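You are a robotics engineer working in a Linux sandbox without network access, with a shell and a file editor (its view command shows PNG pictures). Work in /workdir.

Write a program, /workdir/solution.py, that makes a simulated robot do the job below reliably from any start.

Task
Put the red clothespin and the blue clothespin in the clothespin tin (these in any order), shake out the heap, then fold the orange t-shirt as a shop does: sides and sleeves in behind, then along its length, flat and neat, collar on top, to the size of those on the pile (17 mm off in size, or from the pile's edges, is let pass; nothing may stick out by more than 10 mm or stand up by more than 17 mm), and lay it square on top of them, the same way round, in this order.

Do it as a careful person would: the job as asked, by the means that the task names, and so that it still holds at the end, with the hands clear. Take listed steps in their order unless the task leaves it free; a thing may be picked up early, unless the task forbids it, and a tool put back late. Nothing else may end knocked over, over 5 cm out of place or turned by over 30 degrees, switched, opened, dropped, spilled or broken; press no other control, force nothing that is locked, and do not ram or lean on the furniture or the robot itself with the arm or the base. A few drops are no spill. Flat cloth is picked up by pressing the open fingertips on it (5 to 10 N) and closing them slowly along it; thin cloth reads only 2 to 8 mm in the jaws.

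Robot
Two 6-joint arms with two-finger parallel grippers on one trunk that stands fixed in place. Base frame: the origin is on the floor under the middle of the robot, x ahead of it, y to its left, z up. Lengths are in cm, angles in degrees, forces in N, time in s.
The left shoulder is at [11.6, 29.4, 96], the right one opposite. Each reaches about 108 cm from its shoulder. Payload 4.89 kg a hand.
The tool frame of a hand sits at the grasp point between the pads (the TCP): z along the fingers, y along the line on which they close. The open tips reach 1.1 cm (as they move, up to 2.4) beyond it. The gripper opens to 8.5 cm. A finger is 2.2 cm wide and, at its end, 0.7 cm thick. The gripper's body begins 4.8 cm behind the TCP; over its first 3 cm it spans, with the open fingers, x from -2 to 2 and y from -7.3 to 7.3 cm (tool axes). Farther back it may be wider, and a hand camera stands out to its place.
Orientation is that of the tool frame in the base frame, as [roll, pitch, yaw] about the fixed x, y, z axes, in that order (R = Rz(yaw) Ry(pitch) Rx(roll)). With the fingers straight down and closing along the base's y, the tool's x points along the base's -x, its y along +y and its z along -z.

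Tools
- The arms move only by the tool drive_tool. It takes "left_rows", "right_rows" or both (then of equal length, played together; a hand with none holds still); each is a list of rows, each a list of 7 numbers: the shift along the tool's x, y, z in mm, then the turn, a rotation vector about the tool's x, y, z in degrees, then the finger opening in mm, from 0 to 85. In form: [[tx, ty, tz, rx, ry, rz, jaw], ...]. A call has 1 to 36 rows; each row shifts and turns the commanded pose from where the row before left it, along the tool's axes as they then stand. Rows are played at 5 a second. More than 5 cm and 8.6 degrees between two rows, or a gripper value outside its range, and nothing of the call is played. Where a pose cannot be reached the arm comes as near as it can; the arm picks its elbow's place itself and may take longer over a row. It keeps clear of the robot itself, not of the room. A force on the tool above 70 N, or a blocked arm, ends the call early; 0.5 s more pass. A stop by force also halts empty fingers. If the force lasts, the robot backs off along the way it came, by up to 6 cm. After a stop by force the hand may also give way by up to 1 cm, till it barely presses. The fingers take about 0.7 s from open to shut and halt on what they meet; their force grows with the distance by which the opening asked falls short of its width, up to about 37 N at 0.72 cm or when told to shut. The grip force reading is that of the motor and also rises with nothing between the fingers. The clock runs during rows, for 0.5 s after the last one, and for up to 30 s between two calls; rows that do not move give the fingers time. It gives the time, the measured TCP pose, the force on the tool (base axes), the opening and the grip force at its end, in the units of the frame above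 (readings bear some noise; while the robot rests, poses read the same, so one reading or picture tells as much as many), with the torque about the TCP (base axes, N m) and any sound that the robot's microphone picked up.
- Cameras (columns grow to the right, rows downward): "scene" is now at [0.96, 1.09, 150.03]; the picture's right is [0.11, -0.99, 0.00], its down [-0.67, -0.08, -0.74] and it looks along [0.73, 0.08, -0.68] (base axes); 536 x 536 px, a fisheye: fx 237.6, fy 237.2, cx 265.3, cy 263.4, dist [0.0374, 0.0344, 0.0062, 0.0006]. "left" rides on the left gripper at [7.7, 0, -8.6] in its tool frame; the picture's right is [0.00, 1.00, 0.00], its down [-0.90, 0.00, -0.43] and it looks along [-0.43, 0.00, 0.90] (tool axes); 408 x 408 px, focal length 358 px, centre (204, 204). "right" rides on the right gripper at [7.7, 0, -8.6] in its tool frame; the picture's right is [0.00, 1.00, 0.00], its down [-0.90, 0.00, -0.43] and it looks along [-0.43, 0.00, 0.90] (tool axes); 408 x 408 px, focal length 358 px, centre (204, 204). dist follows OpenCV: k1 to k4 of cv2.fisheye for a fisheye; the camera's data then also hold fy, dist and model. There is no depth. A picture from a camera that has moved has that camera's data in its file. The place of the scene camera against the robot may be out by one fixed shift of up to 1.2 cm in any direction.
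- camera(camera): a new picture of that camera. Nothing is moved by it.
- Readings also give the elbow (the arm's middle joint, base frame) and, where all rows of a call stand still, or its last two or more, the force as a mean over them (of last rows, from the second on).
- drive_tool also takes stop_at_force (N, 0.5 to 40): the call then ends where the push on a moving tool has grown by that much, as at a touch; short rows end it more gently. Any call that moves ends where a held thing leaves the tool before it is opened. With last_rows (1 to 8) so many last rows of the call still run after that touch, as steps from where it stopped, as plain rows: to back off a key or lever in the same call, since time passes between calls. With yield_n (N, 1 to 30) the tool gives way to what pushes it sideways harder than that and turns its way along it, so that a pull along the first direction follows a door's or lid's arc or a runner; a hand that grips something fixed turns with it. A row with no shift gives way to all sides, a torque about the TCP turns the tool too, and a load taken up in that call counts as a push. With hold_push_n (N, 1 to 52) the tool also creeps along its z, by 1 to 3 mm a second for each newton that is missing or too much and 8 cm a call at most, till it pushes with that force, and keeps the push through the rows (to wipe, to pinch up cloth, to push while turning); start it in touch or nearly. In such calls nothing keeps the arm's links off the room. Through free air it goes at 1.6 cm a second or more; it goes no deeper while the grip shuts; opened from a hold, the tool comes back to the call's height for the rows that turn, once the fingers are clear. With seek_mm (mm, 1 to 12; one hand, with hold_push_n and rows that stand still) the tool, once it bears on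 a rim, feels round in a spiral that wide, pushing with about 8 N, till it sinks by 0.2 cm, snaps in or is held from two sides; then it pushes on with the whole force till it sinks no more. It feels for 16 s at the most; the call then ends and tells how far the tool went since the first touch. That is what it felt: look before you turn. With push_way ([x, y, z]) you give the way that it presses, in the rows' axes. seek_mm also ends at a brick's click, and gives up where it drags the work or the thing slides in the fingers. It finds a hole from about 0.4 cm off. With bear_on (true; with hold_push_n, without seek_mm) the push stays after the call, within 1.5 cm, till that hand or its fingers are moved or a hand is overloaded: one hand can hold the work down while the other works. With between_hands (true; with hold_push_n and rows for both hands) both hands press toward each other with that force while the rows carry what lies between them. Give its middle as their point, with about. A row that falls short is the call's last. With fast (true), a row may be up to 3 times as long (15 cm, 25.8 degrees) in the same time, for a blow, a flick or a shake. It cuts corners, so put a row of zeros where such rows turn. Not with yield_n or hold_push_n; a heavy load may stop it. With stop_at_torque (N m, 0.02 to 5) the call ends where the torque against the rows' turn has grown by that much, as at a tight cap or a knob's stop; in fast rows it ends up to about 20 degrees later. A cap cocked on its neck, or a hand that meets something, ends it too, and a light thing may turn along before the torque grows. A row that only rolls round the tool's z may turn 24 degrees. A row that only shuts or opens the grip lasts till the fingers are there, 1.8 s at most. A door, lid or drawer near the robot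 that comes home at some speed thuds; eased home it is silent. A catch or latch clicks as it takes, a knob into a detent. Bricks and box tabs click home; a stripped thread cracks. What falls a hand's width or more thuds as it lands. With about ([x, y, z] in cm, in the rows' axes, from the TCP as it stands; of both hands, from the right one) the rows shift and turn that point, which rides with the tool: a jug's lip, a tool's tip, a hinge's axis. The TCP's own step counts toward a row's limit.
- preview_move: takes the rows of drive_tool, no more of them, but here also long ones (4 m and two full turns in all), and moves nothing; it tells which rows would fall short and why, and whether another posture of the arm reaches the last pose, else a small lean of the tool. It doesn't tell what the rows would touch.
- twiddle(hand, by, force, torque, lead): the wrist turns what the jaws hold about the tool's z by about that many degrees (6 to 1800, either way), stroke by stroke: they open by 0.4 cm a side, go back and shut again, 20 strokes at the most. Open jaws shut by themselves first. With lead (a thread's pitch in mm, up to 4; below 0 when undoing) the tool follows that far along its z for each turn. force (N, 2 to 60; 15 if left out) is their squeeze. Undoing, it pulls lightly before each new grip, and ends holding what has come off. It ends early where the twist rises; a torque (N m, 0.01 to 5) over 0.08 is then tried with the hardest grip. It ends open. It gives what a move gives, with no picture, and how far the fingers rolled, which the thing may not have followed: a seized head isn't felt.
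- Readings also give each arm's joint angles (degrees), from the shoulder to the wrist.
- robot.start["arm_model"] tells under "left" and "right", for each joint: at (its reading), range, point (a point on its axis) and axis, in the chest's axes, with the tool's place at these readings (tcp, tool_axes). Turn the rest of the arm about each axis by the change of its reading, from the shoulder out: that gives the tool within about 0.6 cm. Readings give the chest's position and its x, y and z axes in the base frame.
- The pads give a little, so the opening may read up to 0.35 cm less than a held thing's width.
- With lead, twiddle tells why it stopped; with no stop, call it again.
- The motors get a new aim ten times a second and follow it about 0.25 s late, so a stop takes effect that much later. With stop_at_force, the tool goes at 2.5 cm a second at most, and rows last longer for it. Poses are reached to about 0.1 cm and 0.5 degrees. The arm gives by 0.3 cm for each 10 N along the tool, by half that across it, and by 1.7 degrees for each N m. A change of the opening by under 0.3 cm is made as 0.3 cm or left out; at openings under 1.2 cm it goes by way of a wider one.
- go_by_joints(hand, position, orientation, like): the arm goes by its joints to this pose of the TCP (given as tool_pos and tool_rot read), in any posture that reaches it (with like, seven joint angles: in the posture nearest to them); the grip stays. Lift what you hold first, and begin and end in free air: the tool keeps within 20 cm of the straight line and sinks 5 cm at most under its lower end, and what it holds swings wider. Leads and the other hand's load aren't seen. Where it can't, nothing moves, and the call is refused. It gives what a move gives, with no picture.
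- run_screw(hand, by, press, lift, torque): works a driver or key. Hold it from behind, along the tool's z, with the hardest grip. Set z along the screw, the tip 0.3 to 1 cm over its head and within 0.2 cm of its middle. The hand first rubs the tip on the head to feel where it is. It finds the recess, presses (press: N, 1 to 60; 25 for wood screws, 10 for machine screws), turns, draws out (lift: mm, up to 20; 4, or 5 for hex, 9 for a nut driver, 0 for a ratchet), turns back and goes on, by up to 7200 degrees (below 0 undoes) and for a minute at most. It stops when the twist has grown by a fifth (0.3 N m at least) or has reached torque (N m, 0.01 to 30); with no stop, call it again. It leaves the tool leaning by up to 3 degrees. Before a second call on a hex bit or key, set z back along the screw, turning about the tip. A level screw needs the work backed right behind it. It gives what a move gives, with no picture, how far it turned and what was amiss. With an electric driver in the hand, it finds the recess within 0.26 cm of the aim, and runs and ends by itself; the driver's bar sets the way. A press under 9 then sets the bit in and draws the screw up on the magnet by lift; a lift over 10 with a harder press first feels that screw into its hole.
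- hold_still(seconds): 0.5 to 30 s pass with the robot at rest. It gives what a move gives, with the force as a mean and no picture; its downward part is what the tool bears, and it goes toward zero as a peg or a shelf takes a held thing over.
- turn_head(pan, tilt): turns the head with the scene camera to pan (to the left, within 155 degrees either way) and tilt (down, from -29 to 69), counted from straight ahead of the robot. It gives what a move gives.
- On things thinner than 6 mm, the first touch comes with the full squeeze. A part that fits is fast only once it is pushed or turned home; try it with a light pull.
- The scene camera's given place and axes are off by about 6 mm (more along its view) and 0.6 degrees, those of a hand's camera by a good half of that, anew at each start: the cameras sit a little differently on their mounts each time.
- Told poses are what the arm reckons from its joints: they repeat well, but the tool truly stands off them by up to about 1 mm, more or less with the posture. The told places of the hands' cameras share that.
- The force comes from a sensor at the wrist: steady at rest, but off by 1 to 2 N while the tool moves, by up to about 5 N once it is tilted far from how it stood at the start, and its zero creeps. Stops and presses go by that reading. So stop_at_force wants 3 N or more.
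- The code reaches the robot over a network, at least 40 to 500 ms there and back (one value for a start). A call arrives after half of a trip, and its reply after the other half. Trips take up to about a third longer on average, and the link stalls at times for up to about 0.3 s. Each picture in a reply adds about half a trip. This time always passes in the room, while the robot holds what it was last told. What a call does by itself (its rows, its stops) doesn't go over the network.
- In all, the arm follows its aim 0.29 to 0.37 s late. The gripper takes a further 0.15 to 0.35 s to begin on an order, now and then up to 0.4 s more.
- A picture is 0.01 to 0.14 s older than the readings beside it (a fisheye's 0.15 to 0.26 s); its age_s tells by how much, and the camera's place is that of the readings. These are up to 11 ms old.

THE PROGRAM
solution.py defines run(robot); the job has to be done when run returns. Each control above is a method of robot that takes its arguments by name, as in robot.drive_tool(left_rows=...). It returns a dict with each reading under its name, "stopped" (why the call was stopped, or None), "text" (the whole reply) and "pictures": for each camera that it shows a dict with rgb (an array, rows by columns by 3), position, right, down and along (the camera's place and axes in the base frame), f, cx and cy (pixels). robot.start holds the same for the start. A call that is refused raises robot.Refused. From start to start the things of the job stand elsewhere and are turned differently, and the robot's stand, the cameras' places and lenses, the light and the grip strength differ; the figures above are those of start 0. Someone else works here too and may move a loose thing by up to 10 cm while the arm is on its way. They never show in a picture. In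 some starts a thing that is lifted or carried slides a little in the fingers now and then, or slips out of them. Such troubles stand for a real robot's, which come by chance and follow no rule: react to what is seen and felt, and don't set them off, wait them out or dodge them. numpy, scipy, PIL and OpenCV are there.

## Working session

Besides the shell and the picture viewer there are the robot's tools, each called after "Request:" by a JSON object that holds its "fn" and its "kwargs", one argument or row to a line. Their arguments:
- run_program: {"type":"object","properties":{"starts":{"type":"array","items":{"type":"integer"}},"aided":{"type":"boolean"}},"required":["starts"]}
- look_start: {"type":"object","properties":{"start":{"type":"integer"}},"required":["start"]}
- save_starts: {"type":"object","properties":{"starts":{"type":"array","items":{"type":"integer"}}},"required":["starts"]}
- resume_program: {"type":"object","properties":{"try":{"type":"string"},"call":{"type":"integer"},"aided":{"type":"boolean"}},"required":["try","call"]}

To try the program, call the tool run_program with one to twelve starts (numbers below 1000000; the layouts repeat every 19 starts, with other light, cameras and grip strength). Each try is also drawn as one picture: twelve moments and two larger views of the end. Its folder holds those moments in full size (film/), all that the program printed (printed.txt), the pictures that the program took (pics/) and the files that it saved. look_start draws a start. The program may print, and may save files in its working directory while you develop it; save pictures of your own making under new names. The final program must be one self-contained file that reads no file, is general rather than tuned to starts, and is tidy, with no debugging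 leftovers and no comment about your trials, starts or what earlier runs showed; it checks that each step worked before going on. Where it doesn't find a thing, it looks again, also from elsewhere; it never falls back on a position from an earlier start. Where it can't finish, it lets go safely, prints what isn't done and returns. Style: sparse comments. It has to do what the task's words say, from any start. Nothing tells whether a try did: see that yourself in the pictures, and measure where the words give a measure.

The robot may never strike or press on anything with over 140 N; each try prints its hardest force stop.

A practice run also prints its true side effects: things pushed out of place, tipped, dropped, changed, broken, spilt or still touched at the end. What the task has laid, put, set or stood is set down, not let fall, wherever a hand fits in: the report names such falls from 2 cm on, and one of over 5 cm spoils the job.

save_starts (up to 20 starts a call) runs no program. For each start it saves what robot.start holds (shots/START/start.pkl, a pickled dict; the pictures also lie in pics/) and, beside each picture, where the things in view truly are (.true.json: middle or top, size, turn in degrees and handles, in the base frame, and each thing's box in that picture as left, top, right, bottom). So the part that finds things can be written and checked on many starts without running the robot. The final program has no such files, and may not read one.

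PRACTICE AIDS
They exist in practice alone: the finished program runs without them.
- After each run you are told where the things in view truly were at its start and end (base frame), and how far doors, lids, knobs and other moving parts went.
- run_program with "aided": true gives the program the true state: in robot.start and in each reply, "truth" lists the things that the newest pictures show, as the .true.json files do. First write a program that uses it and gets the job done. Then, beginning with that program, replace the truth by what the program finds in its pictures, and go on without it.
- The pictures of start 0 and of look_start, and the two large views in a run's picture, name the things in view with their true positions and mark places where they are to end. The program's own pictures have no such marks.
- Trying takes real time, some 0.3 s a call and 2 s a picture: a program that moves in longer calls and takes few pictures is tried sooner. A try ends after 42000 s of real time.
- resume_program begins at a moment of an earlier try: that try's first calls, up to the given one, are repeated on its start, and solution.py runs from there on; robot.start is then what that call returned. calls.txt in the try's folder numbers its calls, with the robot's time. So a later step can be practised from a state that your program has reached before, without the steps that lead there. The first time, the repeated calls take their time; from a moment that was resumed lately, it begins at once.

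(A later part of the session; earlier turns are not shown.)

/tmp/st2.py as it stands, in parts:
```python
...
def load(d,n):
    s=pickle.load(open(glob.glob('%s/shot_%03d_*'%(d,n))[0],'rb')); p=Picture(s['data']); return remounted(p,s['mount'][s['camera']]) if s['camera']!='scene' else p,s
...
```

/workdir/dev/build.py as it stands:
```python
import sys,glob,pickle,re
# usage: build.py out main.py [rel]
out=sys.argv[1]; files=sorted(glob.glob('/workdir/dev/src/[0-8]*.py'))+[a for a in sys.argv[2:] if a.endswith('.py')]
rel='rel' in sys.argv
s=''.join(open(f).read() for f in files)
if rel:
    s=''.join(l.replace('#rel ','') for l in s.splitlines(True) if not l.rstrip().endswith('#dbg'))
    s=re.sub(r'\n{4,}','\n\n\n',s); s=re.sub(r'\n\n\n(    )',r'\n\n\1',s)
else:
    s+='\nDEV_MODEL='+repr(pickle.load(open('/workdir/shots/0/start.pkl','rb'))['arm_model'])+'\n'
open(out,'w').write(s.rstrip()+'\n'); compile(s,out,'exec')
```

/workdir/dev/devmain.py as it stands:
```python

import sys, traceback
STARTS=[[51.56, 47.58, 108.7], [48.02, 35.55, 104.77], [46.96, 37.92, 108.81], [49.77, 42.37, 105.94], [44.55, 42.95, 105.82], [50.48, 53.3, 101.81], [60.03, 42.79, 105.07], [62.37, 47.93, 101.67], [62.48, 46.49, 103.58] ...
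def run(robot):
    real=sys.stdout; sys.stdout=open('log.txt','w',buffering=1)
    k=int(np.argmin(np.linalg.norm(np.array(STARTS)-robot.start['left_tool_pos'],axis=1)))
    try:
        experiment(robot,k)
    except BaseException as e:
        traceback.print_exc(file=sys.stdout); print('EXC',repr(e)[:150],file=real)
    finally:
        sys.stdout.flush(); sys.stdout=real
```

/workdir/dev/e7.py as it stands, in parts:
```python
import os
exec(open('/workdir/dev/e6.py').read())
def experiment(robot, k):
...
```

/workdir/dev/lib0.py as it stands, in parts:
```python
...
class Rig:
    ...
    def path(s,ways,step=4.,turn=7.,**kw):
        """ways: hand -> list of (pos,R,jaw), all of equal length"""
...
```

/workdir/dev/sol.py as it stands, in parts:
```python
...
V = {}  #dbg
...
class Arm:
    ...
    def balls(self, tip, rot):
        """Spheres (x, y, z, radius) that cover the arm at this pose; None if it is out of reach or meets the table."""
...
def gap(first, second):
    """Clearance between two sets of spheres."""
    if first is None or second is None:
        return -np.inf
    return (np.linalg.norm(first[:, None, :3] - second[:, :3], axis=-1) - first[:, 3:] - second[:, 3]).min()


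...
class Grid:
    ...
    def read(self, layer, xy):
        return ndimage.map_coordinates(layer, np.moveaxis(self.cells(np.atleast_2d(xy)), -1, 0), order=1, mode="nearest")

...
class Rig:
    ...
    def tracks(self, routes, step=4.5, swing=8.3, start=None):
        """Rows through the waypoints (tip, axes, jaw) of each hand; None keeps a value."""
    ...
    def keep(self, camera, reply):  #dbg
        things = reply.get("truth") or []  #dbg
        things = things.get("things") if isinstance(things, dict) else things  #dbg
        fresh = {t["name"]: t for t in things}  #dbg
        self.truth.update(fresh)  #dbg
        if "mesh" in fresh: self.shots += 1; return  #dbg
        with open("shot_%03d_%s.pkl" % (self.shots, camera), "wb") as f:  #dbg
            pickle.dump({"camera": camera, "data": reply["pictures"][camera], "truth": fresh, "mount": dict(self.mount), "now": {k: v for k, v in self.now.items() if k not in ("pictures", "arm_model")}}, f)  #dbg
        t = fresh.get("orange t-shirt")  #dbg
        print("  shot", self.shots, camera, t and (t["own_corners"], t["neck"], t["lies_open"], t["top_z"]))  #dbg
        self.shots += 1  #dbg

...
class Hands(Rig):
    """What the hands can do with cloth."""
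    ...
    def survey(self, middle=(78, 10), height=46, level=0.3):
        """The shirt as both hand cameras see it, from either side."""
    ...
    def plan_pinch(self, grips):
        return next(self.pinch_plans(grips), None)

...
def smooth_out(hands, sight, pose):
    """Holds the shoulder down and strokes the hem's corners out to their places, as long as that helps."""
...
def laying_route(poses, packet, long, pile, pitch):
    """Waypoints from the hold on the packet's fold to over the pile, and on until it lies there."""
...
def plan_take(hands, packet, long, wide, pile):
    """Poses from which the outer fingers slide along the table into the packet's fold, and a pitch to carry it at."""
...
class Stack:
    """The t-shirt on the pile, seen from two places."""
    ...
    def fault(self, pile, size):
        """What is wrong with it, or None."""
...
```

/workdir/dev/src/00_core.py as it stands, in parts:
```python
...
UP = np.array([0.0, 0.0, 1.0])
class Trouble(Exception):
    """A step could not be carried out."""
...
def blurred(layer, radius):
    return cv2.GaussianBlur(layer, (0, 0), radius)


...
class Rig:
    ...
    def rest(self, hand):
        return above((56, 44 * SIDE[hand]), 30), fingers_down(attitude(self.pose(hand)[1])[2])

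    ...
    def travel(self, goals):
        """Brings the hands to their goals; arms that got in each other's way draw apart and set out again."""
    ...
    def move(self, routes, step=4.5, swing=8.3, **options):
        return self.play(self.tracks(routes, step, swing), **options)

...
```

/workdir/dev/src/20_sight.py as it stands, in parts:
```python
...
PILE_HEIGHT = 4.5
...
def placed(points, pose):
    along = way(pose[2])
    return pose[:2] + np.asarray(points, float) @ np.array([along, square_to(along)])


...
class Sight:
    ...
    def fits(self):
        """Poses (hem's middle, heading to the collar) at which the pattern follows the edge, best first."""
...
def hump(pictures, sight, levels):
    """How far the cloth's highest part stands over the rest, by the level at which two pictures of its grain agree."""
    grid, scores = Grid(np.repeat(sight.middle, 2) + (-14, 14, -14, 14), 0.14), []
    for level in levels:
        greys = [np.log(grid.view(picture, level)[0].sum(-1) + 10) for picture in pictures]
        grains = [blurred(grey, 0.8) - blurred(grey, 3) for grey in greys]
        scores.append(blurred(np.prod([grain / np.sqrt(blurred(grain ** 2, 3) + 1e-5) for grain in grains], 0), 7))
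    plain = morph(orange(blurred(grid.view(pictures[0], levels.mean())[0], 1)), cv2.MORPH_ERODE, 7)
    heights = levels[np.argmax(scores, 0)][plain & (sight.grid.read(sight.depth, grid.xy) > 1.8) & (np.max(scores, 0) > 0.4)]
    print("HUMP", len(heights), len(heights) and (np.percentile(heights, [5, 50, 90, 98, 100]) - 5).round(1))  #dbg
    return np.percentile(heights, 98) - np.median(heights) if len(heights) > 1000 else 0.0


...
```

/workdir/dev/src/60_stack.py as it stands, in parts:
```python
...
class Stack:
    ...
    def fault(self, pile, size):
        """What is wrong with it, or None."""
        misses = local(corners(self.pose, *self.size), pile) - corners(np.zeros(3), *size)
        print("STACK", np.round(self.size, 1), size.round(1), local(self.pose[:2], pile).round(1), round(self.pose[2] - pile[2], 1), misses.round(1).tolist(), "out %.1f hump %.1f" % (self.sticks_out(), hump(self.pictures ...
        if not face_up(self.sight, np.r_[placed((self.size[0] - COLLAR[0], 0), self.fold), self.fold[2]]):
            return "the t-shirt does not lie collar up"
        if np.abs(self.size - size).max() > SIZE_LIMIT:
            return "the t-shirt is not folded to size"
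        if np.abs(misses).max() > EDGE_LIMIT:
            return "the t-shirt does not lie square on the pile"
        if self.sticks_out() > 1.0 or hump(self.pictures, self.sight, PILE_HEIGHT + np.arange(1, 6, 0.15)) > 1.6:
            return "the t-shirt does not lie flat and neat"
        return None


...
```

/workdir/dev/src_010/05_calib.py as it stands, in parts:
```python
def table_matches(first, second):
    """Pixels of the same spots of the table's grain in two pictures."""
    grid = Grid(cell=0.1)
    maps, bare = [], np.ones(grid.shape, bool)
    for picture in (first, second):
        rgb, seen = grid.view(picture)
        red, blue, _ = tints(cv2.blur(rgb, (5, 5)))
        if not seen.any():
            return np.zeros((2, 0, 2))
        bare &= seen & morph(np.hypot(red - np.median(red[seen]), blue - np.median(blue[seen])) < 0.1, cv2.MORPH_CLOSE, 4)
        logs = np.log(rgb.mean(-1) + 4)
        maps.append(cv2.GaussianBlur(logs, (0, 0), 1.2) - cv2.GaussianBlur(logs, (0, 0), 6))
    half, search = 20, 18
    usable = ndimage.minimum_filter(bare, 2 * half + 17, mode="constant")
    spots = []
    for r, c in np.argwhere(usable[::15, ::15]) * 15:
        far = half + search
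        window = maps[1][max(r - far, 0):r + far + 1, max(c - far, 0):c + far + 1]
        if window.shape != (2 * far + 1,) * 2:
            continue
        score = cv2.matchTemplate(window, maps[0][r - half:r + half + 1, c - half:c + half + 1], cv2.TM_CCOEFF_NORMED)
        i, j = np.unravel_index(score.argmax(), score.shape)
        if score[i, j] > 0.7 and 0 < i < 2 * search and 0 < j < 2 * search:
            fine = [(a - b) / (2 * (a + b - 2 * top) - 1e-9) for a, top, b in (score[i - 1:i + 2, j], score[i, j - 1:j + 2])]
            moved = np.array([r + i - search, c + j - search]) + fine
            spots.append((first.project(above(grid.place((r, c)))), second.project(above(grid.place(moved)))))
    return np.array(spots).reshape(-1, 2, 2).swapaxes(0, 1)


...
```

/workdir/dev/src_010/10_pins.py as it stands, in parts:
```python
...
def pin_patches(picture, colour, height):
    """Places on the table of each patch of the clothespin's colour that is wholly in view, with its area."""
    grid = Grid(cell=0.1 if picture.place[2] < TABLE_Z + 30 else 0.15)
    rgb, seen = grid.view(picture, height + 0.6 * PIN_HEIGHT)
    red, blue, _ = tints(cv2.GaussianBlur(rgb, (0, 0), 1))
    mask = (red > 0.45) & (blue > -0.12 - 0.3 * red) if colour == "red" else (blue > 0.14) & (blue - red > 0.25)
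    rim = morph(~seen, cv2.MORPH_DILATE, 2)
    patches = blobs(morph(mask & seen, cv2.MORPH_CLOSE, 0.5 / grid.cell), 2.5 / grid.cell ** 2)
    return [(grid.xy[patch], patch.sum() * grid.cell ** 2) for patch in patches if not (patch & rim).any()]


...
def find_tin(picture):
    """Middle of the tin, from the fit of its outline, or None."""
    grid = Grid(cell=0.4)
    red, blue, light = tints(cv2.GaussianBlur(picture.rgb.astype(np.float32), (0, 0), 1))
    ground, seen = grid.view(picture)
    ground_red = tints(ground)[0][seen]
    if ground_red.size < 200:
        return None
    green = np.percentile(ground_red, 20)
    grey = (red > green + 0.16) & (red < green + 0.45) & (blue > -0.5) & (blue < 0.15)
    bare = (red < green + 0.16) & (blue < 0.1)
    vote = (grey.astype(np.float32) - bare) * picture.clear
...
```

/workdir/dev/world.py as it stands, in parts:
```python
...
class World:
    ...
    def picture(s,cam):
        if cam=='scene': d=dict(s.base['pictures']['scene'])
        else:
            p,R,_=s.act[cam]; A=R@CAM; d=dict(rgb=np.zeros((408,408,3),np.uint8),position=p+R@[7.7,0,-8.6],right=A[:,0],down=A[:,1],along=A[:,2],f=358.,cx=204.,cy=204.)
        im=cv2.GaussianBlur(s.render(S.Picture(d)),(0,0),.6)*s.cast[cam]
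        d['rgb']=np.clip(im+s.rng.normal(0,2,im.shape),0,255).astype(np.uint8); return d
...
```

```bash
cd /workdir; cat > /tmp/pt.py <<'E'
import sys,pickle,io,contextlib,time; sys.path.insert(0,'/workdir/dev')
from sol import *
from multiprocessing import Pool
class R: start=pickle.load(open('/workdir/shots/0/start.pkl','rb'))
h=Hands(R); V.update(eval(sys.argv[1]) if sys.argv[1:] else {})
def one(c):
    o=io.StringIO(); t=time.time(); pk,pl=np.array([c[0],c[1],c[2]]),np.array([c[4],-17,c[5]])
    with contextlib.redirect_stdout(o):
        try:
            p,pitch=plan_take(h,pk,22.7,c[3],pl); tr=h.tracks(laying_route(p,pk,22.7,pl,pitch),4,8.3,p)
            print(np.round([gap(h.arms['left'].balls(*a[:2]),h.arms['right'].balls(*b[:2])) for a,b in zip(tr['left'],tr['right'])][:9],1))
        except Trouble: print('FAIL')
    return c,o.getvalue().strip().replace('\n',';')[-110:],round(time.time()-t,1)
C=[(x,y,a,w,px,pa) for x in(81,83,85.5) for y,a,w in((12.5,88,18.5),(9,92,17),(11,96,16)) for px,pa in((82.5,-19),(77,5),(82.5,20))]
for r in Pool(2).map(one,C): print(*r)
E
python3 /tmp/pt.py; cat > /tmp/sc.py <<'E'
import sys; sys.path.insert(0,'/tmp'); from ang import *; import sol
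for d in sys.argv[1:]:
  log=open(f'/workdir/runs/{d}/log.txt').read(); ms=re.findall(r'SIGHT (\d+) \d+ \w+ stack',log)
  for n in map(int,ms[:2]):
    ps=[pic(d,n-2),pic(d,n-1)]; T=ps[1].truth.get('orange t-shirt'); pl=re.findall(r'PILE \[(.*?)\] (\S+) (\S+) (\S+)',log[:log.index('LAY {')])[-1]; pile=np.r_[[float(x) for x in pl[0].split()],float(pl[1])]
    sol.look_down=lambda *a: ps.pop(0); sol.show=lambda *a: 0
    class H: truth={'orange t-shirt':T and round(T['top_z']-79,1)}
    import io; o=io.StringIO()
    with contextlib.redirect_stdout(o): f=Stack(H,pile).fault(pile,np.array(pl[2:],float)+.7)
    print(d[-2:],*o.getvalue().split('\n')[:2],f)
E
python3 /tmp/sc.py 010_start{19..30}
```

```text
(81, 12.5, 88, 18.5, 82.5, -19) TAKE 0 34 -9 52 5.65;[3.1 5.3 7.5 8.3 8.5 5.2 6.9 8.5 8.5] 2.8
(81, 12.5, 88, 18.5, 77, 5) TAKE 0 34 -9 52 5.65;[3.1 5.3 7.5 8.3 8.5 5.2 8.3 8.3 8.2] 2.5
(81, 12.5, 88, 18.5, 82.5, 20) TAKE 0 34 -9 52 5.65;[3.1 5.3 7.5 8.3 8.5 5.2 8.1 8.2 8.1] 2.6
(81, 9, 92, 17, 82.5, -19) TAKE 0 34 -6 52 4.9;[2.9 5.5 6.6 6.8 5.1 7.  6.9 6.9 7. ] 1.0
(81, 9, 92, 17, 77, 5) TAKE 0 34 -6 52 4.9;[2.9 5.5 6.6 6.8 5.1 6.9 6.8 6.7 6.7] 1.9
(81, 9, 92, 17, 82.5, 20) TAKE 0 34 -6 52 4.9;[2.9 5.5 6.6 6.8 5.1 6.8 6.7 6.5 6.6] 1.1
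(81, 11, 96, 16, 82.5, -19) TAKE 0 38 -3 52 4.4;[3.8 5.3 5.6 5.8 6.1 6.  5.9 5.9 5.9] 1.3
(81, 11, 96, 16, 77, 5) TAKE 0 38 -3 52 4.4;[3.8 5.3 5.6 5.8 6.1 5.9 5.8 5.8 5.8] 1.4
(81, 11, 96, 16, 82.5, 20) TAKE 0 38 -3 52 4.4;[3.8 5.3 5.6 5.8 6.1 5.8 5.7 5.6 5.7] 1.4
(83, 12.5, 88, 18.5, 82.5, -19) TAKE 0 34 -9 52 5.65;[3.1 5.3 7.6 8.3 7.7 4.3 6.  8.1 8.5] 1.4
(83, 12.5, 88, 18.5, 77, 5) TAKE 0 34 -9 52 5.65;[3.1 5.3 7.6 8.3 7.7 4.3 7.6 8.3 8.2] 1.5
(83, 12.5, 88, 18.5, 82.5, 20) TAKE 0 34 -9 52 5.65;[3.1 5.3 7.6 8.3 7.7 4.3 7.3 8.2 8.1] 1.6
(83, 9, 92, 17, 82.5, -19) TAKE 6 34 -3 52 4.9;[3.6 5.5 6.3 6.5 6.7 6.1 6.8 6.8 6.8] 3.1
(83, 9, 92, 17, 77, 5) TAKE 6 34 -3 52 4.9;[3.6 5.5 6.3 6.5 6.7 6.1 6.8 6.6 6.6] 3.4
(83, 9, 92, 17, 82.5, 20) TAKE 6 34 -3 52 4.9;[3.6 5.5 6.3 6.5 6.7 6.1 6.7 6.6 6.4] 3.6
(83, 11, 96, 16, 82.5, -19) TAKE 0 38 -3 52 4.4;[3.7 5.2 5.4 5.7 5.9 6.  6.  5.9 5.9] 1.6
(83, 11, 96, 16, 77, 5) TAKE 0 38 -3 52 4.4;[3.7 5.2 5.4 5.7 5.9 6.  5.9 5.8 5.7] 1.2
(83, 11, 96, 16, 82.5, 20) TAKE 0 38 -3 52 4.4;[3.7 5.2 5.4 5.7 5.9 6.  5.8 5.6 5.6] 1.0
(85.5, 12.5, 88, 18.5, 82.5, -19) TAKE 6 34 -9 52 5.65;[3.4 5.5 7.6 8.3 8.5 6.4 8.6 8.5 8.5] 3.2
(85.5, 12.5, 88, 18.5, 77, 5) TAKE 6 34 -9 52 5.65;[3.4 5.5 7.6 8.3 8.5 6.4 8.5 8.3 8.3] 3.8
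(85.5, 12.5, 88, 18.5, 82.5, 20) TAKE 6 34 -9 52 5.65;[3.4 5.5 7.6 8.3 8.5 6.4 8.4 8.2 8.1] 5.0
(85.5, 9, 92, 17, 82.5, -19) TAKE 6 34 -6 52 4.9;[3.3 5.2 6.4 6.7 6.9 7.1 7.  6.9 6.9] 2.1
(85.5, 9, 92, 17, 77, 5) TAKE 6 34 -6 52 4.9;[3.3 5.2 6.4 6.7 6.9 7.1 6.9 6.7 6.7] 2.1
(85.5, 9, 92, 17, 82.5, 20) TAKE 6 34 -6 52 4.9;[3.3 5.2 6.4 6.7 6.9 7.1 6.8 6.7 6.6] 2.1
(85.5, 11, 96, 16, 82.5, -19) TAKE 0 38 -6 52 4.4;[3.4 5.4 5.6 5.8 6.  6.2 6.1 6.1 6.1] 1.0
(85.5, 11, 96, 16, 77, 5) TAKE 0 38 -6 52 4.4;[3.4 5.4 5.6 5.8 6.  6.2 6.  5.9 5.9] 0.9
(85.5, 11, 96, 16, 82.5, 20) TAKE 0 38 -6 52 4.4;[3.4 5.4 5.6 5.8 6.  6.2 6.  5.9 5.8] 1.0
19 HUMP 7290 [2.3 3.2 4.1 4.2 4.4] STACK [22.5 20.5] [22.6 18.9] [0.3 0.3] 1.6 [[0.0, 0.8], [0.6, -0.8], [-0.1, 1.4], [0.5, -0.1]] out 0.3 hump 1.0 4.2 the t-shirt is not folded to size
19 HUMP 7702 [2.1 2.7 3.3 3.5 3.5] STACK [22.6 20.7] [22.6 18.9] [0.4 0.2] 1.3 [[0.2, 0.8], [0.6, -0.9], [0.1, 1.3], [0.6, -0.4]] out 0.5 hump 0.8 3.5 the t-shirt is not folded to size
20 HUMP 7910 [2.3 2.6 3.2 3.2 3.2] STACK [22.1 19.6] [22.7 18.9] [ 0.2 -0.2] 3.3 [[-0.1, -0.4], [1.0, -1.1], [-0.7, 0.8], [0.4, 0.1]] out 0.3 hump 0.6 3.5 None
20 HUMP 8001 [2.  2.4 2.7 2.7 2.9] STACK [22.2 19.7] [22.7 18.9] [ 0.2 -0.1] 3.2 [[-0.1, -0.3], [1.0, -1.1], [-0.6, 0.9], [0.5, 0.1]] out 0.3 hump 0.3 3.6 None
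21 HUMP 7321 [2.  2.6 3.  3.2 3.2] STACK [21.8 19.5] [22.9 19.1] [0.2 0.4] -0.5 [[0.8, 0.7], [0.6, 0.3], [-0.3, 0.5], [-0.5, 0.1]] out 0.1 hump 0.6 3.3 None
21 HUMP 7371 [2.  2.4 2.9 3.  3.2] STACK [22.  19.4] [22.9 19.1] [0.3 0.4] -0.7 [[0.8, 0.6], [0.6, 0.4], [-0.1, 0.4], [-0.3, 0.1]] out 0.2 hump 0.6 3.3 None
22 HUMP 7717 [2.1 2.7 3.2 3.3 3.3] STACK [21.3 19.5] [22.6 18.9] [0.2 0.4] 4.9 [[0.0, -0.2], [1.7, -0.8], [-1.3, 1.6], [0.4, 1.1]] out 0.2 hump 0.6 3.4 the t-shirt does not lie square on the pile
22 HUMP 8031 [2.  2.4 2.7 2.7 2.7] STACK [21.7 19.6] [22.6 18.9] [0.3 0.4] 5.0 [[-0.1, -0.2], [1.7, -0.9], [-1.1, 1.7], [0.7, 1.0]] out 0.4 hump 0.3 2.8 the t-shirt does not lie square on the pile
24 HUMP 5104 [2.6 4.1 4.7 5.  5.3] STACK [21.3 19. ] [22.8 18.9] [0.1 0.7] 8.5 [[-0.5, -0.9], [2.3, -0.8], [-2.2, 2.2], [0.6, 2.3]] out 0.2 hump 0.9 5.0 the t-shirt does not lie square on the pile
24 HUMP 6310 [1.8 2.7 3.5 3.5 3.6] STACK [21.2 19.5] [22.8 18.9] [0.1 0.6] 8.2 [[-0.4, -0.7], [2.4, -1.1], [-2.2, 2.3], [0.6, 2.0]] out 0.2 hump 0.8 4.1 the t-shirt is not folded to size
25 HUMP 8837 [1.7 2.3 2.6 2.9 3.2] STACK [23.3 20. ] [22.5 18.6] [ 0.3 -0.2] -0.5 [[0.0, 0.5], [-0.2, -0.8], [0.8, 0.3], [0.6, -1.0]] out 1.9 hump 0.6 3.4 the t-shirt does not lie flat and neat
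25 HUMP 8761 [1.8 2.3 2.6 2.9 3.3] STACK [23.1 20. ] [22.5 18.6] [ 0.2 -0.3] -0.3 [[-0.0, 0.5], [-0.1, -0.9], [0.6, 0.4], [0.5, -1.0]] out 1.7 hump 0.6 3.3 the t-shirt does not lie flat and neat
26 HUMP 6675 [2.3 2.9 3.6 3.9 3.9] STACK [23.4 18.7] [22.5 18.7] [1.1 0.4] 5.5 [[-0.2, -0.8], [1.6, -0.7], [0.6, 1.5], [2.4, 1.6]] out 1.1 hump 1.0 4.0 the t-shirt does not lie square on the pile
26 HUMP 7338 [2.3 2.6 3.  3.2 3.3] STACK [23.3 18.8] [22.5 18.7] [1.1 0.3] 5.1 [[-0.0, -0.7], [1.6, -0.8], [0.7, 1.4], [2.3, 1.3]] out 1.0 hump 0.6 3.3 the t-shirt does not lie square on the pile
28 HUMP 5882 [2.3 3.5 4.1 4.4 4.4] STACK [21.4 19.6] [22.5 18.8] [0.2 0.1] 5.5 [[-0.2, -0.5], [1.7, -1.2], [-1.4, 1.5], [0.5, 0.8]] out 0.3 hump 0.9 4.3 the t-shirt does not lie square on the pile
28 HUMP 6204 [2.  2.7 3.5 3.8 3.8] STACK [20.8 19.9] [22.5 18.8] [-0.  0.] 4.3 [[0.1, -0.2], [1.6, -1.3], [-1.6, 1.3], [-0.2, 0.3]] out 0.4 hump 1.0 3.8 the t-shirt is not folded to size
29 HUMP 8161 [1.8 2.4 2.9 3.  3.2] STACK [23.1 20.4] [22.7 18.9] [0.2 0.5] 1.2 [[-0.2, 0.9], [0.2, -0.5], [0.2, 1.4], [0.6, -0.0]] out 1.0 hump 0.6 3.5 None
29 HUMP 8191 [1.8 2.4 2.9 3.  3.2] STACK [23.1 20.3] [22.7 18.9] [0.2 0.5] 1.3 [[-0.2, 0.9], [0.2, -0.5], [0.2, 1.4], [0.7, 0.0]] out 1.0 hump 0.6 3.5 the t-shirt does not lie flat and neat
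30 HUMP 7856 [2.3 2.7 3.  3.2 3.3] STACK [23.  18.8] [22.4 18.6] [-0.  0.] 1.3 [[-0.6, -0.2], [-0.1, -0.3], [0.1, 0.3], [0.5, 0.2]] out 1.7 hump 0.5 3.4 the t-shirt does not lie flat and neat
30 HUMP 7894 [2.1 2.4 2.7 2.9 5.3] STACK [23.1 18.9] [22.4 18.6] [-0.   0.1] 1.6 [[-0.6, -0.1], [-0.1, -0.4], [0.0, 0.5], [0.6, 0.3]] out 1.7 hump 0.4 3.1 the t-shirt does not lie flat and neat
```

```bash
cd /workdir/dev; python3 - <<'E'
def sub(f,a,b):
    s=open('src/'+f).read(); assert a in s,(f,a); open('src/'+f,'w').write(s.replace(a,b))
sub('20_sight.py','np.percentile(heights, 98) - np.median(heights)','np.ptp(np.percentile(heights, (15, 98)))')
sub('60_stack.py','0.15)) > 1.6:','0.15)) > 1.7:')
sub('10_pins.py','cv2.GaussianBlur(rgb, (0, 0), 1)','blurred(rgb, 1)')
sub('10_pins.py','cv2.GaussianBlur(picture.rgb.astype(np.float32), (0, 0), 1)','blurred(picture.rgb.astype(np.float32), 1)')
sub('05_calib.py','cv2.GaussianBlur(logs, (0, 0), 1.2) - cv2.GaussianBlur(logs, (0, 0), 6)','blurred(logs, 1.2) - blurred(logs, 6)')
E
cat > e6.py <<'E'


VARIANTS = [
    dict(), dict(rise=-0.7), dict(beyond=1.5), dict(sidepat=1), dict(hem_tilt=14), dict(within=3.0),
    dict(cleartest=1), dict(rise=-0.7, sidepat=1), dict(within=3.0, sidepat=1), dict(hem_tilt=14, cleartest=1), dict(beyond=1.5, cleartest=1), dict()]


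def report(h, pile, size):
    print("REPORT", Stack(h, pile).fault(pile, size))


def after(h, pile, size):
    if V.get("sidepat") or V.get("cleartest"):
        report(h, pile, size)
    if V.get("sidepat"):
        poses = [h.plan_pinch({"right": (placed(uv, pile), pile[2], 90)})["right"] for uv in ((2, 7), (-3, 7), (-3, -7), (2, -7))]
        route = [(tip + (PILE_HEIGHT + z) * UP, rot, 80) for tip, rot in poses for z in (7, 6, 2.5, 1.5, 1.2, 1.2, 6)]
        h.travel({"right": route[0], "left": h.rest("left")})
        h.move({"right": route})
    if V.get("cleartest"):
        V["retry_wall"] = 0
        raise Trouble("clear test")


whole_job = run


def experiment(robot, k):
    V.update(dict(wall=6500, retry_wall=4500, rounds=12, before=report, after=after)); V.update(VARIANTS[(k - 12) % 19 % 12]); print(V)
    whole_job(robot)
E
cat > e7.py <<'E'
import os
exec(open('/workdir/dev/e6.py').read())
def experiment(robot, k):
    V.update(dict(limit=6.0, rounds=3, before=report, after=after, lack=0.3)); V.update(VARIANTS[k % 12]); V.update(eval(os.environ.get('VV','{}')))
    globals()['PATIENCE'] = 50
    if k % 2: globals()['lies_flat'] = lambda *a: True
    else:
        def quick(h):
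            s = h.survey(); return smooth_out(h, s, s.fits()[0][1])
        globals()['shake_out'] = quick
    whole_job(robot)
    return robot.pile
E
python3 sim.py e7.py "state='ready',pins_done=True,bend=.9,kc=.12,ky=.15,th=.38" 6 8 2>&1 | tail; grep -h "Trace\|Error\|REPORT\|^STACK\|Not done\|PACKET\|TAKE" /tmp/m/start[68]/log.txt | cut -c1-200
```

```text
8 t174 busy35 real36 grips8 (array([ 82.99644243, -37.40292308]), -107.0) []
6 t189 busy49 real42 grips9 (array([ 87.20107481, -29.92667821]), -83.0) []
PACKET [83.2  9.2 93.7] [ 8.6 -8.5]
TAKE 0 34 -6 52 4.924828863864324
STACK [20.8 19.6] [22.4 19.1] [0.1 1.6] -6.5 [[2.2, 3.0], [-0.1, 2.6], [0.4, 0.7], [-1.9, 0.2]] out 0.3 hump 1.6 None
REPORT the t-shirt is not folded to size
STACK [20.7 19.7] [22.4 19.1] [0.1 1.6] -6.2 [[2.1, 3.0], [-0.1, 2.4], [0.3, 0.7], [-1.8, 0.2]] out 0.3 hump 1.6 None
REPORT the t-shirt is not folded to size
Not done: folding the t-shirt onto the pile (clear test)
PACKET [83.7  9.4 96.1] [ 8.9 -8.9]
TAKE 0 30 -9 52 5.906455368272757
STACK [21.4 21. ] [22.5 18.9] [-1.8  0.1] -3.2 [[-0.7, 1.7], [-1.9, -0.3], [-1.8, 0.5], [-3.0, -1.5]] out 0.3 hump 3.0 None
REPORT the t-shirt is not folded to size
STACK [21.4 20.9] [22.5 18.9] [-1.8  0.1] -3.3 [[-0.7, 1.7], [-1.9, -0.3], [-1.8, 0.5], [-3.0, -1.5]] out 0.3 hump 3.1 None
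REPORT the t-shirt is not folded to size
STACK [21.4 20.9] [22.5 18.9] [-1.8  0.1] -3.4 [[-0.7, 1.7], [-1.9, -0.3], [-1.8, 0.5], [-3.0, -1.5]] out 0.3 hump 3.1 None
Not done: folding the t-shirt onto the pile (the t-shirt is not folded to size)
```

```bash
cd /workdir; python3 dev/build.py solution.py dev/e6.py dev/devmain.py; python3 dev/build.py dev/sol.py; cp -r dev/src dev/src_011
```

```text
(no output)
```

Request:
{"fn": "run_program", "kwargs": {
  "starts": [31,32,33,34,35,36,37,38,39,40,41,42],
  "aided": true
}}

```text
start 31: the program ran to its end; ended at 419 s after 177 calls; force stops 0; side effects: none; picture: runs/011_start31/film.png
truly, at the start (base frame, cm): red clothespin middle [65.9, 43.9, 74.7], turned -77.0 degrees; clothespin tin inside top [88.5, 45.2, 74.4], turned -80.0 degrees; blue clothespin middle [74.5, 39.5, 74.7], turned -98.0 degrees; orange t-shirt middle [84.5, 1.9, 76.8], its own corners (two of the hem, then the upper outer ends) [[78.2, 3.8, 74.2], [81.0, -5.0, 74.2], [83.9, -7.7, 74.1], [80.3, 10.2, 74.1]], the middle of its top edge [94.4, -0.4, 74.2], 20% lying open; clothespin tin middle [88.5, 45.2, 76.5], turned -80.0 degrees
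truly, at the end (base frame, cm): red clothespin middle [87.4, 45.4, 75.1], turned -93.0 degrees; blue clothespin middle [90.1, 45.1, 75.1], turned -93.0 degrees; orange t-shirt middle [70.4, 11.7, 74.6], its own corners (two of the hem, then the upper outer ends) [[82.9, 4.7, 74.9], [62.2, -15.8, 74.4], [88.5, 3.0, 74.5], [68.4, 35.3, 74.5]], the middle of its top edge [77.2, 26.7, 74.2], 56% lying open; folded blue t-shirt middle [80.2, -37.5, 77.9], turned -109.0 degrees; folded yellow t-shirt middle [80.0, -37.0, 75.8], turned -111.0 degrees; laundry board middle [80.0, -37.1, 74.4], turned -110.0 degrees; clothespin tin middle [88.5, 45.2, 76.5], turned -80.0 degrees

start 32: the program ran to its end; ended at 407 s after 196 calls; force stops 0; side effects: none; picture: runs/011_start32/film.png
truly, at the start (base frame, cm): red clothespin middle [65.7, 38.1, 74.7], turned -81.0 degrees; clothespin tin inside top [89.2, 44.1, 74.4], turned -88.0 degrees; blue clothespin middle [75.0, 39.6, 74.7], turned -82.0 degrees; orange t-shirt middle [84.4, 1.5, 76.8], its own corners (two of the hem, then the upper outer ends) [[77.9, 1.1, 74.2], [83.5, -6.1, 74.2], [87.3, -7.7, 74.1], [77.5, 7.8, 74.1]], the middle of its top edge [94.5, 2.8, 74.2], 21% lying open; clothespin tin middle [89.2, 44.1, 76.5], turned -88.0 degrees
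truly, at the end (base frame, cm): orange t-shirt middle [85.8, -37.5, 80.3], its own corners (two of the hem, then the upper outer ends) [[93.1, -32.4, 79.9], [97.1, -37.9, 79.5], [86.6, -34.0, 79.6], [88.2, -40.4, 80.3]], the middle of its top edge [96.7, -35.7, 79.2], 28% lying open; folded blue t-shirt middle [86.6, -36.8, 77.9], turned -78.0 degrees; folded yellow t-shirt middle [86.6, -35.9, 75.8], turned -80.0 degrees; laundry board middle [86.3, -36.5, 74.4], turned -79.0 degrees

start 33: the program ran to its end; ended at 351 s after 154 calls; force stops 0; side effects: none; picture: runs/011_start33/film.png
truly, at the start (base frame, cm): red clothespin middle [67.7, 41.6, 74.7], turned -103.0 degrees; clothespin tin inside top [88.5, 42.5, 74.4], turned -114.0 degrees; blue clothespin middle [75.1, 40.6, 74.7], turned -104.0 degrees; orange t-shirt middle [84.4, 1.5, 76.8], its own corners (two of the hem, then the upper outer ends) [[77.9, 0.9, 74.2], [83.7, -6.2, 74.2], [87.5, -7.6, 74.1], [77.4, 7.6, 74.1]], the middle of its top edge [94.5, 3.1, 74.2], 20% lying open
truly, at the end (base frame, cm): red clothespin middle [87.2, 42.8, 75.1], turned -91.0 degrees; blue clothespin middle [89.9, 42.6, 75.1], turned -91.0 degrees; orange t-shirt middle [80.1, 11.7, 74.6], its own corners (two of the hem, then the upper outer ends) [[88.9, -10.6, 74.5], [70.3, -10.0, 74.5], [59.8, 20.3, 75.0], [76.9, 20.2, 76.8]], the middle of its top edge [82.4, 31.0, 74.3], 73% lying open; folded blue t-shirt middle [78.7, -41.4, 77.9], turned -70.0 degrees; folded yellow t-shirt middle [78.5, -40.9, 75.8], turned -72.0 degrees; laundry board middle [78.4, -41.2, 74.4], turned -71.0 degrees; clothespin tin middle [88.5, 42.5, 76.5], turned -114.0 degrees

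start 34: the program ran to its end; ended at 428 s after 175 calls; force stops 0; side effects: none; picture: runs/011_start34/film.png
truly, at the start (base frame, cm): red clothespin middle [68.0, 42.1, 74.7], turned -103.0 degrees; blue clothespin middle [75.0, 38.5, 74.7], turned -90.0 degrees; orange t-shirt middle [86.5, 1.9, 76.8], its own corners (two of the hem, then the upper outer ends) [[92.2, 5.2, 74.2], [83.9, 9.2, 74.2], [79.9, 8.9, 74.1], [95.5, -0.7, 74.1]], the middle of its top edge [78.0, -3.8, 74.2], 20% lying open
truly, at the end (base frame, cm): red clothespin middle [89.8, 40.4, 75.1], turned -90.0 degrees; clothespin tin inside top [90.9, 40.2, 74.4], turned -87.0 degrees; blue clothespin middle [92.5, 40.4, 75.1], turned -92.0 degrees; orange t-shirt middle [72.8, 8.0, 73.9], its own corners (two of the hem, then the upper outer ends) [[88.4, -11.6, 74.2], [67.8, -14.2, 74.2], [56.7, 12.0, 64.2], [93.3, 22.5, 74.7]], the middle of its top edge [69.0, 26.2, 74.3], 84% lying open; folded blue t-shirt middle [86.8, -34.9, 77.9], turned -81.0 degrees; folded yellow t-shirt middle [86.8, -34.0, 75.8], turned -84.0 degrees

start 35: the program ran to its end; ended at 386 s after 153 calls; force stops 0; side effects: none; picture: runs/011_start35/film.png
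truly, at the start (base frame, cm): red clothespin middle [65.3, 40.1, 74.7], turned -90.0 degrees; clothespin tin inside top [85.2, 43.5, 74.4], turned -58.0 degrees; blue clothespin middle [72.1, 39.4, 74.7], turned -77.0 degrees; orange t-shirt middle [84.8, 0.7, 76.8], its own corners (two of the hem, then the upper outer ends) [[80.8, -4.5, 74.2], [90.0, -5.0, 74.2], [93.6, -3.2, 74.1], [75.5, -0.5, 74.1]], the middle of its top edge [90.3, 9.2, 74.2], 20% lying open; clothespin tin middle [85.2, 43.5, 76.5], turned -58.0 degrees
truly, at the end (base frame, cm): red clothespin middle [84.2, 43.7, 75.1], turned -90.0 degrees; clothespin tin inside top [85.2, 43.5, 74.4], turned -58.0 degrees; blue clothespin middle [86.9, 43.6, 75.1], turned -92.0 degrees; orange t-shirt middle [68.6, 29.4, 75.5], its own corners (two of the hem, then the upper outer ends) [[64.5, 6.4, 74.2], [69.4, 27.9, 74.2], [75.4, 41.6, 75.0], [66.2, 14.2, 75.1]], the middle of its top edge [67.4, 35.6, 74.1], 37% lying open; folded blue t-shirt middle [77.2, -39.6, 77.9], turned -94.0 degrees; folded yellow t-shirt middle [77.0, -39.7, 75.8], turned -97.0 degrees; laundry board middle [76.9, -39.3, 74.4], turned -95.0 degrees; clothespin tin middle [85.2, 43.5, 76.5], turned -58.0 degrees
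truly, parts that move: brown carton back bottom flap turns from 90 (shut) to 0 (open) degrees: 0 at the start, 0 to 0 on the way, 0 at the end; brown carton left bottom flap turns from 90 (shut) to 0 (open) degrees: 0 at the start, 0 to 0 on the way, 0 at the end

start 36: the program ran to its end; ended at 451 s after 195 calls; force stops 0; side effects: none; picture: runs/011_start36/film.png
truly, at the start (base frame, cm): red clothespin middle [67.4, 37.8, 74.7], turned -101.0 degrees; blue clothespin middle [73.7, 40.0, 74.7], turned -104.0 degrees; orange t-shirt middle [85.5, 2.5, 76.8], its own corners (two of the hem, then the upper outer ends) [[84.6, 9.0, 74.2], [77.8, 2.9, 74.2], [76.5, -0.9, 74.1], [91.3, 9.9, 74.1]], the middle of its top edge [87.5, -7.4, 74.2], 20% lying open
truly, at the end (base frame, cm): blue clothespin middle [91.9, 44.8, 75.1], turned -93.0 degrees; orange t-shirt middle [75.9, -42.1, 80.3], its own corners (two of the hem, then the upper outer ends) [[84.2, -40.2, 79.5], [86.0, -47.1, 79.5], [78.7, -40.5, 80.0], [77.5, -46.1, 81.2]], the middle of its top edge [87.3, -42.5, 79.1], 28% lying open; folded blue t-shirt middle [76.5, -42.3, 77.9], turned -92.0 degrees; folded yellow t-shirt middle [76.4, -42.1, 75.8], turned -94.0 degrees; laundry board middle [76.3, -42.0, 74.4], turned -93.0 degrees

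start 37: the program ran to its end; ended at 440 s after 215 calls; force stops 0; side effects: none; picture: runs/011_start37/film.png
truly, at the start (base frame, cm): red clothespin middle [65.7, 42.4, 74.7], turned -108.0 degrees; clothespin tin inside top [83.9, 43.6, 74.4], turned -72.0 degrees; blue clothespin middle [72.4, 38.5, 74.7], turned -81.0 degrees; orange t-shirt middle [84.5, 2.0, 76.8], its own corners (two of the hem, then the upper outer ends) [[78.5, 4.5, 74.2], [80.4, -4.5, 74.2], [83.1, -7.5, 74.1], [81.1, 10.6, 74.1]], the middle of its top edge [94.2, -1.2, 74.2], 20% lying open; clothespin tin middle [83.9, 43.6, 76.5], turned -72.0 degrees
truly, at the end (base frame, cm): blue clothespin middle [85.5, 43.8, 75.1], turned -93.0 degrees; orange t-shirt middle [79.2, -32.2, 80.4], its own corners (two of the hem, then the upper outer ends) [[86.2, -29.8, 79.9], [89.8, -38.1, 79.7], [79.5, -29.5, 79.8], [84.4, -34.5, 80.6]], the middle of its top edge [90.8, -33.3, 79.1], 27% lying open; folded blue t-shirt middle [79.6, -32.0, 77.9], turned -87.0 degrees; folded yellow t-shirt middle [79.5, -31.5, 75.8], turned -90.0 degrees; laundry board middle [79.3, -31.7, 74.4], turned -88.0 degrees; clothespin tin middle [83.9, 43.6, 76.5], turned -72.0 degrees
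truly, parts that move: brown carton back bottom flap turns from 90 (shut) to 0 (open) degrees: 0 at the start, 0 to 0 on the way, 0 at the end

start 38: the program ran to its end; ended at 562 s after 253 calls; force stops 0; side effects: pile board was pushed out of place; picture: runs/011_start38/film.png
truly, at the start (base frame, cm): red clothespin middle [65.4, 40.5, 74.7], turned -92.0 degrees; clothespin tin inside top [86.6, 44.8, 74.4], turned -106.0 degrees; blue clothespin middle [74.4, 38.4, 74.7], turned -90.0 degrees; orange t-shirt middle [85.5, 0.4, 76.8], its own corners (two of the hem, then the upper outer ends) [[86.4, -6.1, 74.2], [93.2, 0.1, 74.2], [94.5, 3.9, 74.1], [79.8, -7.0, 74.1]], the middle of its top edge [83.4, 10.4, 74.2], 20% lying open; clothespin tin middle [86.6, 44.8, 76.5], turned -106.0 degrees
truly, at the end (base frame, cm): blue clothespin middle [88.2, 45.0, 75.1], turned -93.0 degrees; orange t-shirt middle [81.5, -17.0, 80.3], its own corners (two of the hem, then the upper outer ends) [[91.0, -15.4, 80.2], [91.7, -21.9, 79.5], [85.0, -13.6, 80.2], [83.7, -22.8, 80.8]], the middle of its top edge [92.3, -19.8, 79.2], 27% lying open; clothespin tin middle [86.6, 44.8, 76.5], turned -106.0 degrees
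truly, parts that move: brown carton back bottom flap turns from 90 (shut) to 0 (open) degrees: 0 at the start, 0 to 0 on the way, 0 at the end

start 39: the program ran to its end; ended at 511 s after 225 calls; force stops 0; side effects: none; picture: runs/011_start39/film.png
truly, at the start (base frame, cm): red clothespin middle [65.2, 38.8, 74.7], turned -89.0 degrees; clothespin tin inside top [89.9, 41.4, 74.4], turned -93.0 degrees; blue clothespin middle [73.3, 38.9, 74.7], turned -107.0 degrees; orange t-shirt middle [85.8, 0.4, 76.8], its own corners (two of the hem, then the upper outer ends) [[88.5, -5.6, 74.2], [93.3, 2.2, 74.2], [93.5, 6.3, 74.1], [82.3, -8.2, 74.1]], the middle of its top edge [81.1, 9.5, 74.2], 20% lying open
truly, at the end (base frame, cm): blue clothespin middle [91.5, 41.5, 75.1], turned -92.0 degrees; orange t-shirt middle [78.1, -35.5, 80.3], its own corners (two of the hem, then the upper outer ends) [[86.3, -30.0, 80.0], [87.1, -33.1, 79.8], [78.7, -30.4, 79.8], [81.6, -38.5, 80.2]], the middle of its top edge [87.7, -31.0, 79.7], 26% lying open; folded blue t-shirt middle [78.7, -35.3, 77.9], turned -70.0 degrees; folded yellow t-shirt middle [78.4, -34.8, 75.8], turned -73.0 degrees; laundry board middle [78.3, -35.1, 74.4], turned -71.0 degrees

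start 40: the program ran to its end; ended at 511 s after 208 calls; force stops 0; side effects: none; picture: runs/011_start40/film.png
truly, at the start (base frame, cm): red clothespin middle [64.9, 39.4, 74.7], turned -85.0 degrees; blue clothespin middle [74.3, 40.0, 74.7], turned -98.0 degrees; orange t-shirt middle [86.5, 1.0, 76.8], its own corners (two of the hem, then the upper outer ends) [[92.6, -1.3, 74.2], [90.4, 7.6, 74.2], [87.6, 10.5, 74.1], [90.2, -7.6, 74.1]], the middle of its top edge [76.7, 3.9, 74.2], 20% lying open; folded blue t-shirt middle [76.0, -34.6, 77.9], turned -87.0 degrees; folded yellow t-shirt middle [76.0, -34.2, 75.8], turned -90.0 degrees; laundry board middle [75.7, -34.4, 74.4], turned -88.0 degrees
truly, at the end (base frame, cm): orange t-shirt middle [75.6, -35.1, 80.3], its own corners (two of the hem, then the upper outer ends) [[84.9, -31.8, 80.2], [84.4, -35.4, 79.4], [77.6, -29.6, 79.9], [79.5, -38.8, 80.9]], the middle of its top edge [86.1, -33.5, 79.7], 25% lying open; folded blue t-shirt middle [76.6, -34.9, 77.9], turned -86.0 degrees; folded yellow t-shirt middle [76.6, -34.3, 75.8], turned -88.0 degrees; laundry board middle [76.3, -34.6, 74.4], turned -87.0 degrees

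start 41: the program ran to its end; ended at 596 s after 237 calls; force stops 0; side effects: none; picture: runs/011_start41/film.png
truly, at the start (base frame, cm): red clothespin middle [65.0, 43.6, 74.7], turned -80.0 degrees; clothespin tin inside top [85.7, 40.6, 74.4], turned -93.0 degrees; blue clothespin middle [73.7, 40.5, 74.7], turned -93.0 degrees; orange t-shirt middle [85.9, 2.5, 76.8], its own corners (two of the hem, then the upper outer ends) [[87.8, 8.7, 74.2], [79.0, 5.9, 74.2], [76.3, 2.9, 74.1], [94.2, 6.8, 74.1]], the middle of its top edge [83.7, -7.5, 74.2], 20% lying open; clothespin tin middle [85.7, 40.6, 76.5], turned -93.0 degrees; folded blue t-shirt middle [86.6, -36.8, 77.9], turned -101.0 degrees; folded yellow t-shirt middle [86.4, -36.8, 75.8], turned -103.0 degrees
truly, at the end (base frame, cm): blue clothespin middle [87.2, 41.0, 75.1], turned -92.0 degrees; orange t-shirt middle [85.9, -36.6, 80.3], its own corners (two of the hem, then the upper outer ends) [[95.3, -35.1, 79.4], [94.7, -41.2, 79.8], [89.6, -34.4, 80.1], [89.2, -40.4, 80.3]], the middle of its top edge [97.1, -37.2, 79.1], 28% lying open; folded blue t-shirt middle [87.0, -36.9, 77.9], turned -98.0 degrees; clothespin tin middle [85.7, 40.6, 76.5], turned -93.0 degrees; folded yellow t-shirt middle [86.9, -37.2, 75.8], turned -100.0 degrees
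truly, parts that move: brown carton back bottom flap turns from 90 (shut) to 0 (open) degrees: 0 at the start, 0 to 0 on the way, 0 at the end; brown carton left bottom flap turns from 90 (shut) to 0 (open) degrees: 0 at the start, 0 to 0 on the way, 0 at the end

start 42: the program ran to its end; ended at 448 s after 196 calls; force stops 0; side effects: none; picture: runs/011_start42/film.png
truly, at the start (base frame, cm): red clothespin middle [66.8, 41.5, 74.7], turned -82.0 degrees; blue clothespin middle [73.6, 39.5, 74.7], turned -97.0 degrees; orange t-shirt middle [86.0, 2.4, 76.8], its own corners (two of the hem, then the upper outer ends) [[88.3, 8.6, 74.2], [79.4, 6.4, 74.2], [76.4, 3.6, 74.1], [94.6, 6.1, 74.1]], the middle of its top edge [83.0, -7.3, 74.2], 20% lying open; clothespin tin middle [90.6, 43.7, 76.5], turned -101.0 degrees
truly, at the end (base frame, cm): blue clothespin middle [92.1, 43.8, 75.1], turned -92.0 degrees; orange t-shirt middle [84.4, -39.6, 80.3], its own corners (two of the hem, then the upper outer ends) [[92.1, -35.0, 79.2], [93.7, -42.7, 79.1], [88.2, -34.2, 80.9], [87.0, -42.5, 81.2]], the middle of its top edge [95.9, -36.9, 79.1], 28% lying open; folded blue t-shirt middle [85.6, -39.8, 77.9], turned -86.0 degrees; folded yellow t-shirt middle [85.7, -39.2, 75.8], turned -88.0 degrees; laundry board middle [85.3, -39.5, 74.4], turned -87.0 degrees
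truly, parts that move: brown carton back bottom flap turns from 90 (shut) to 0 (open) degrees: 0 at the start, 0 to 0 on the way, 0 at the end
```

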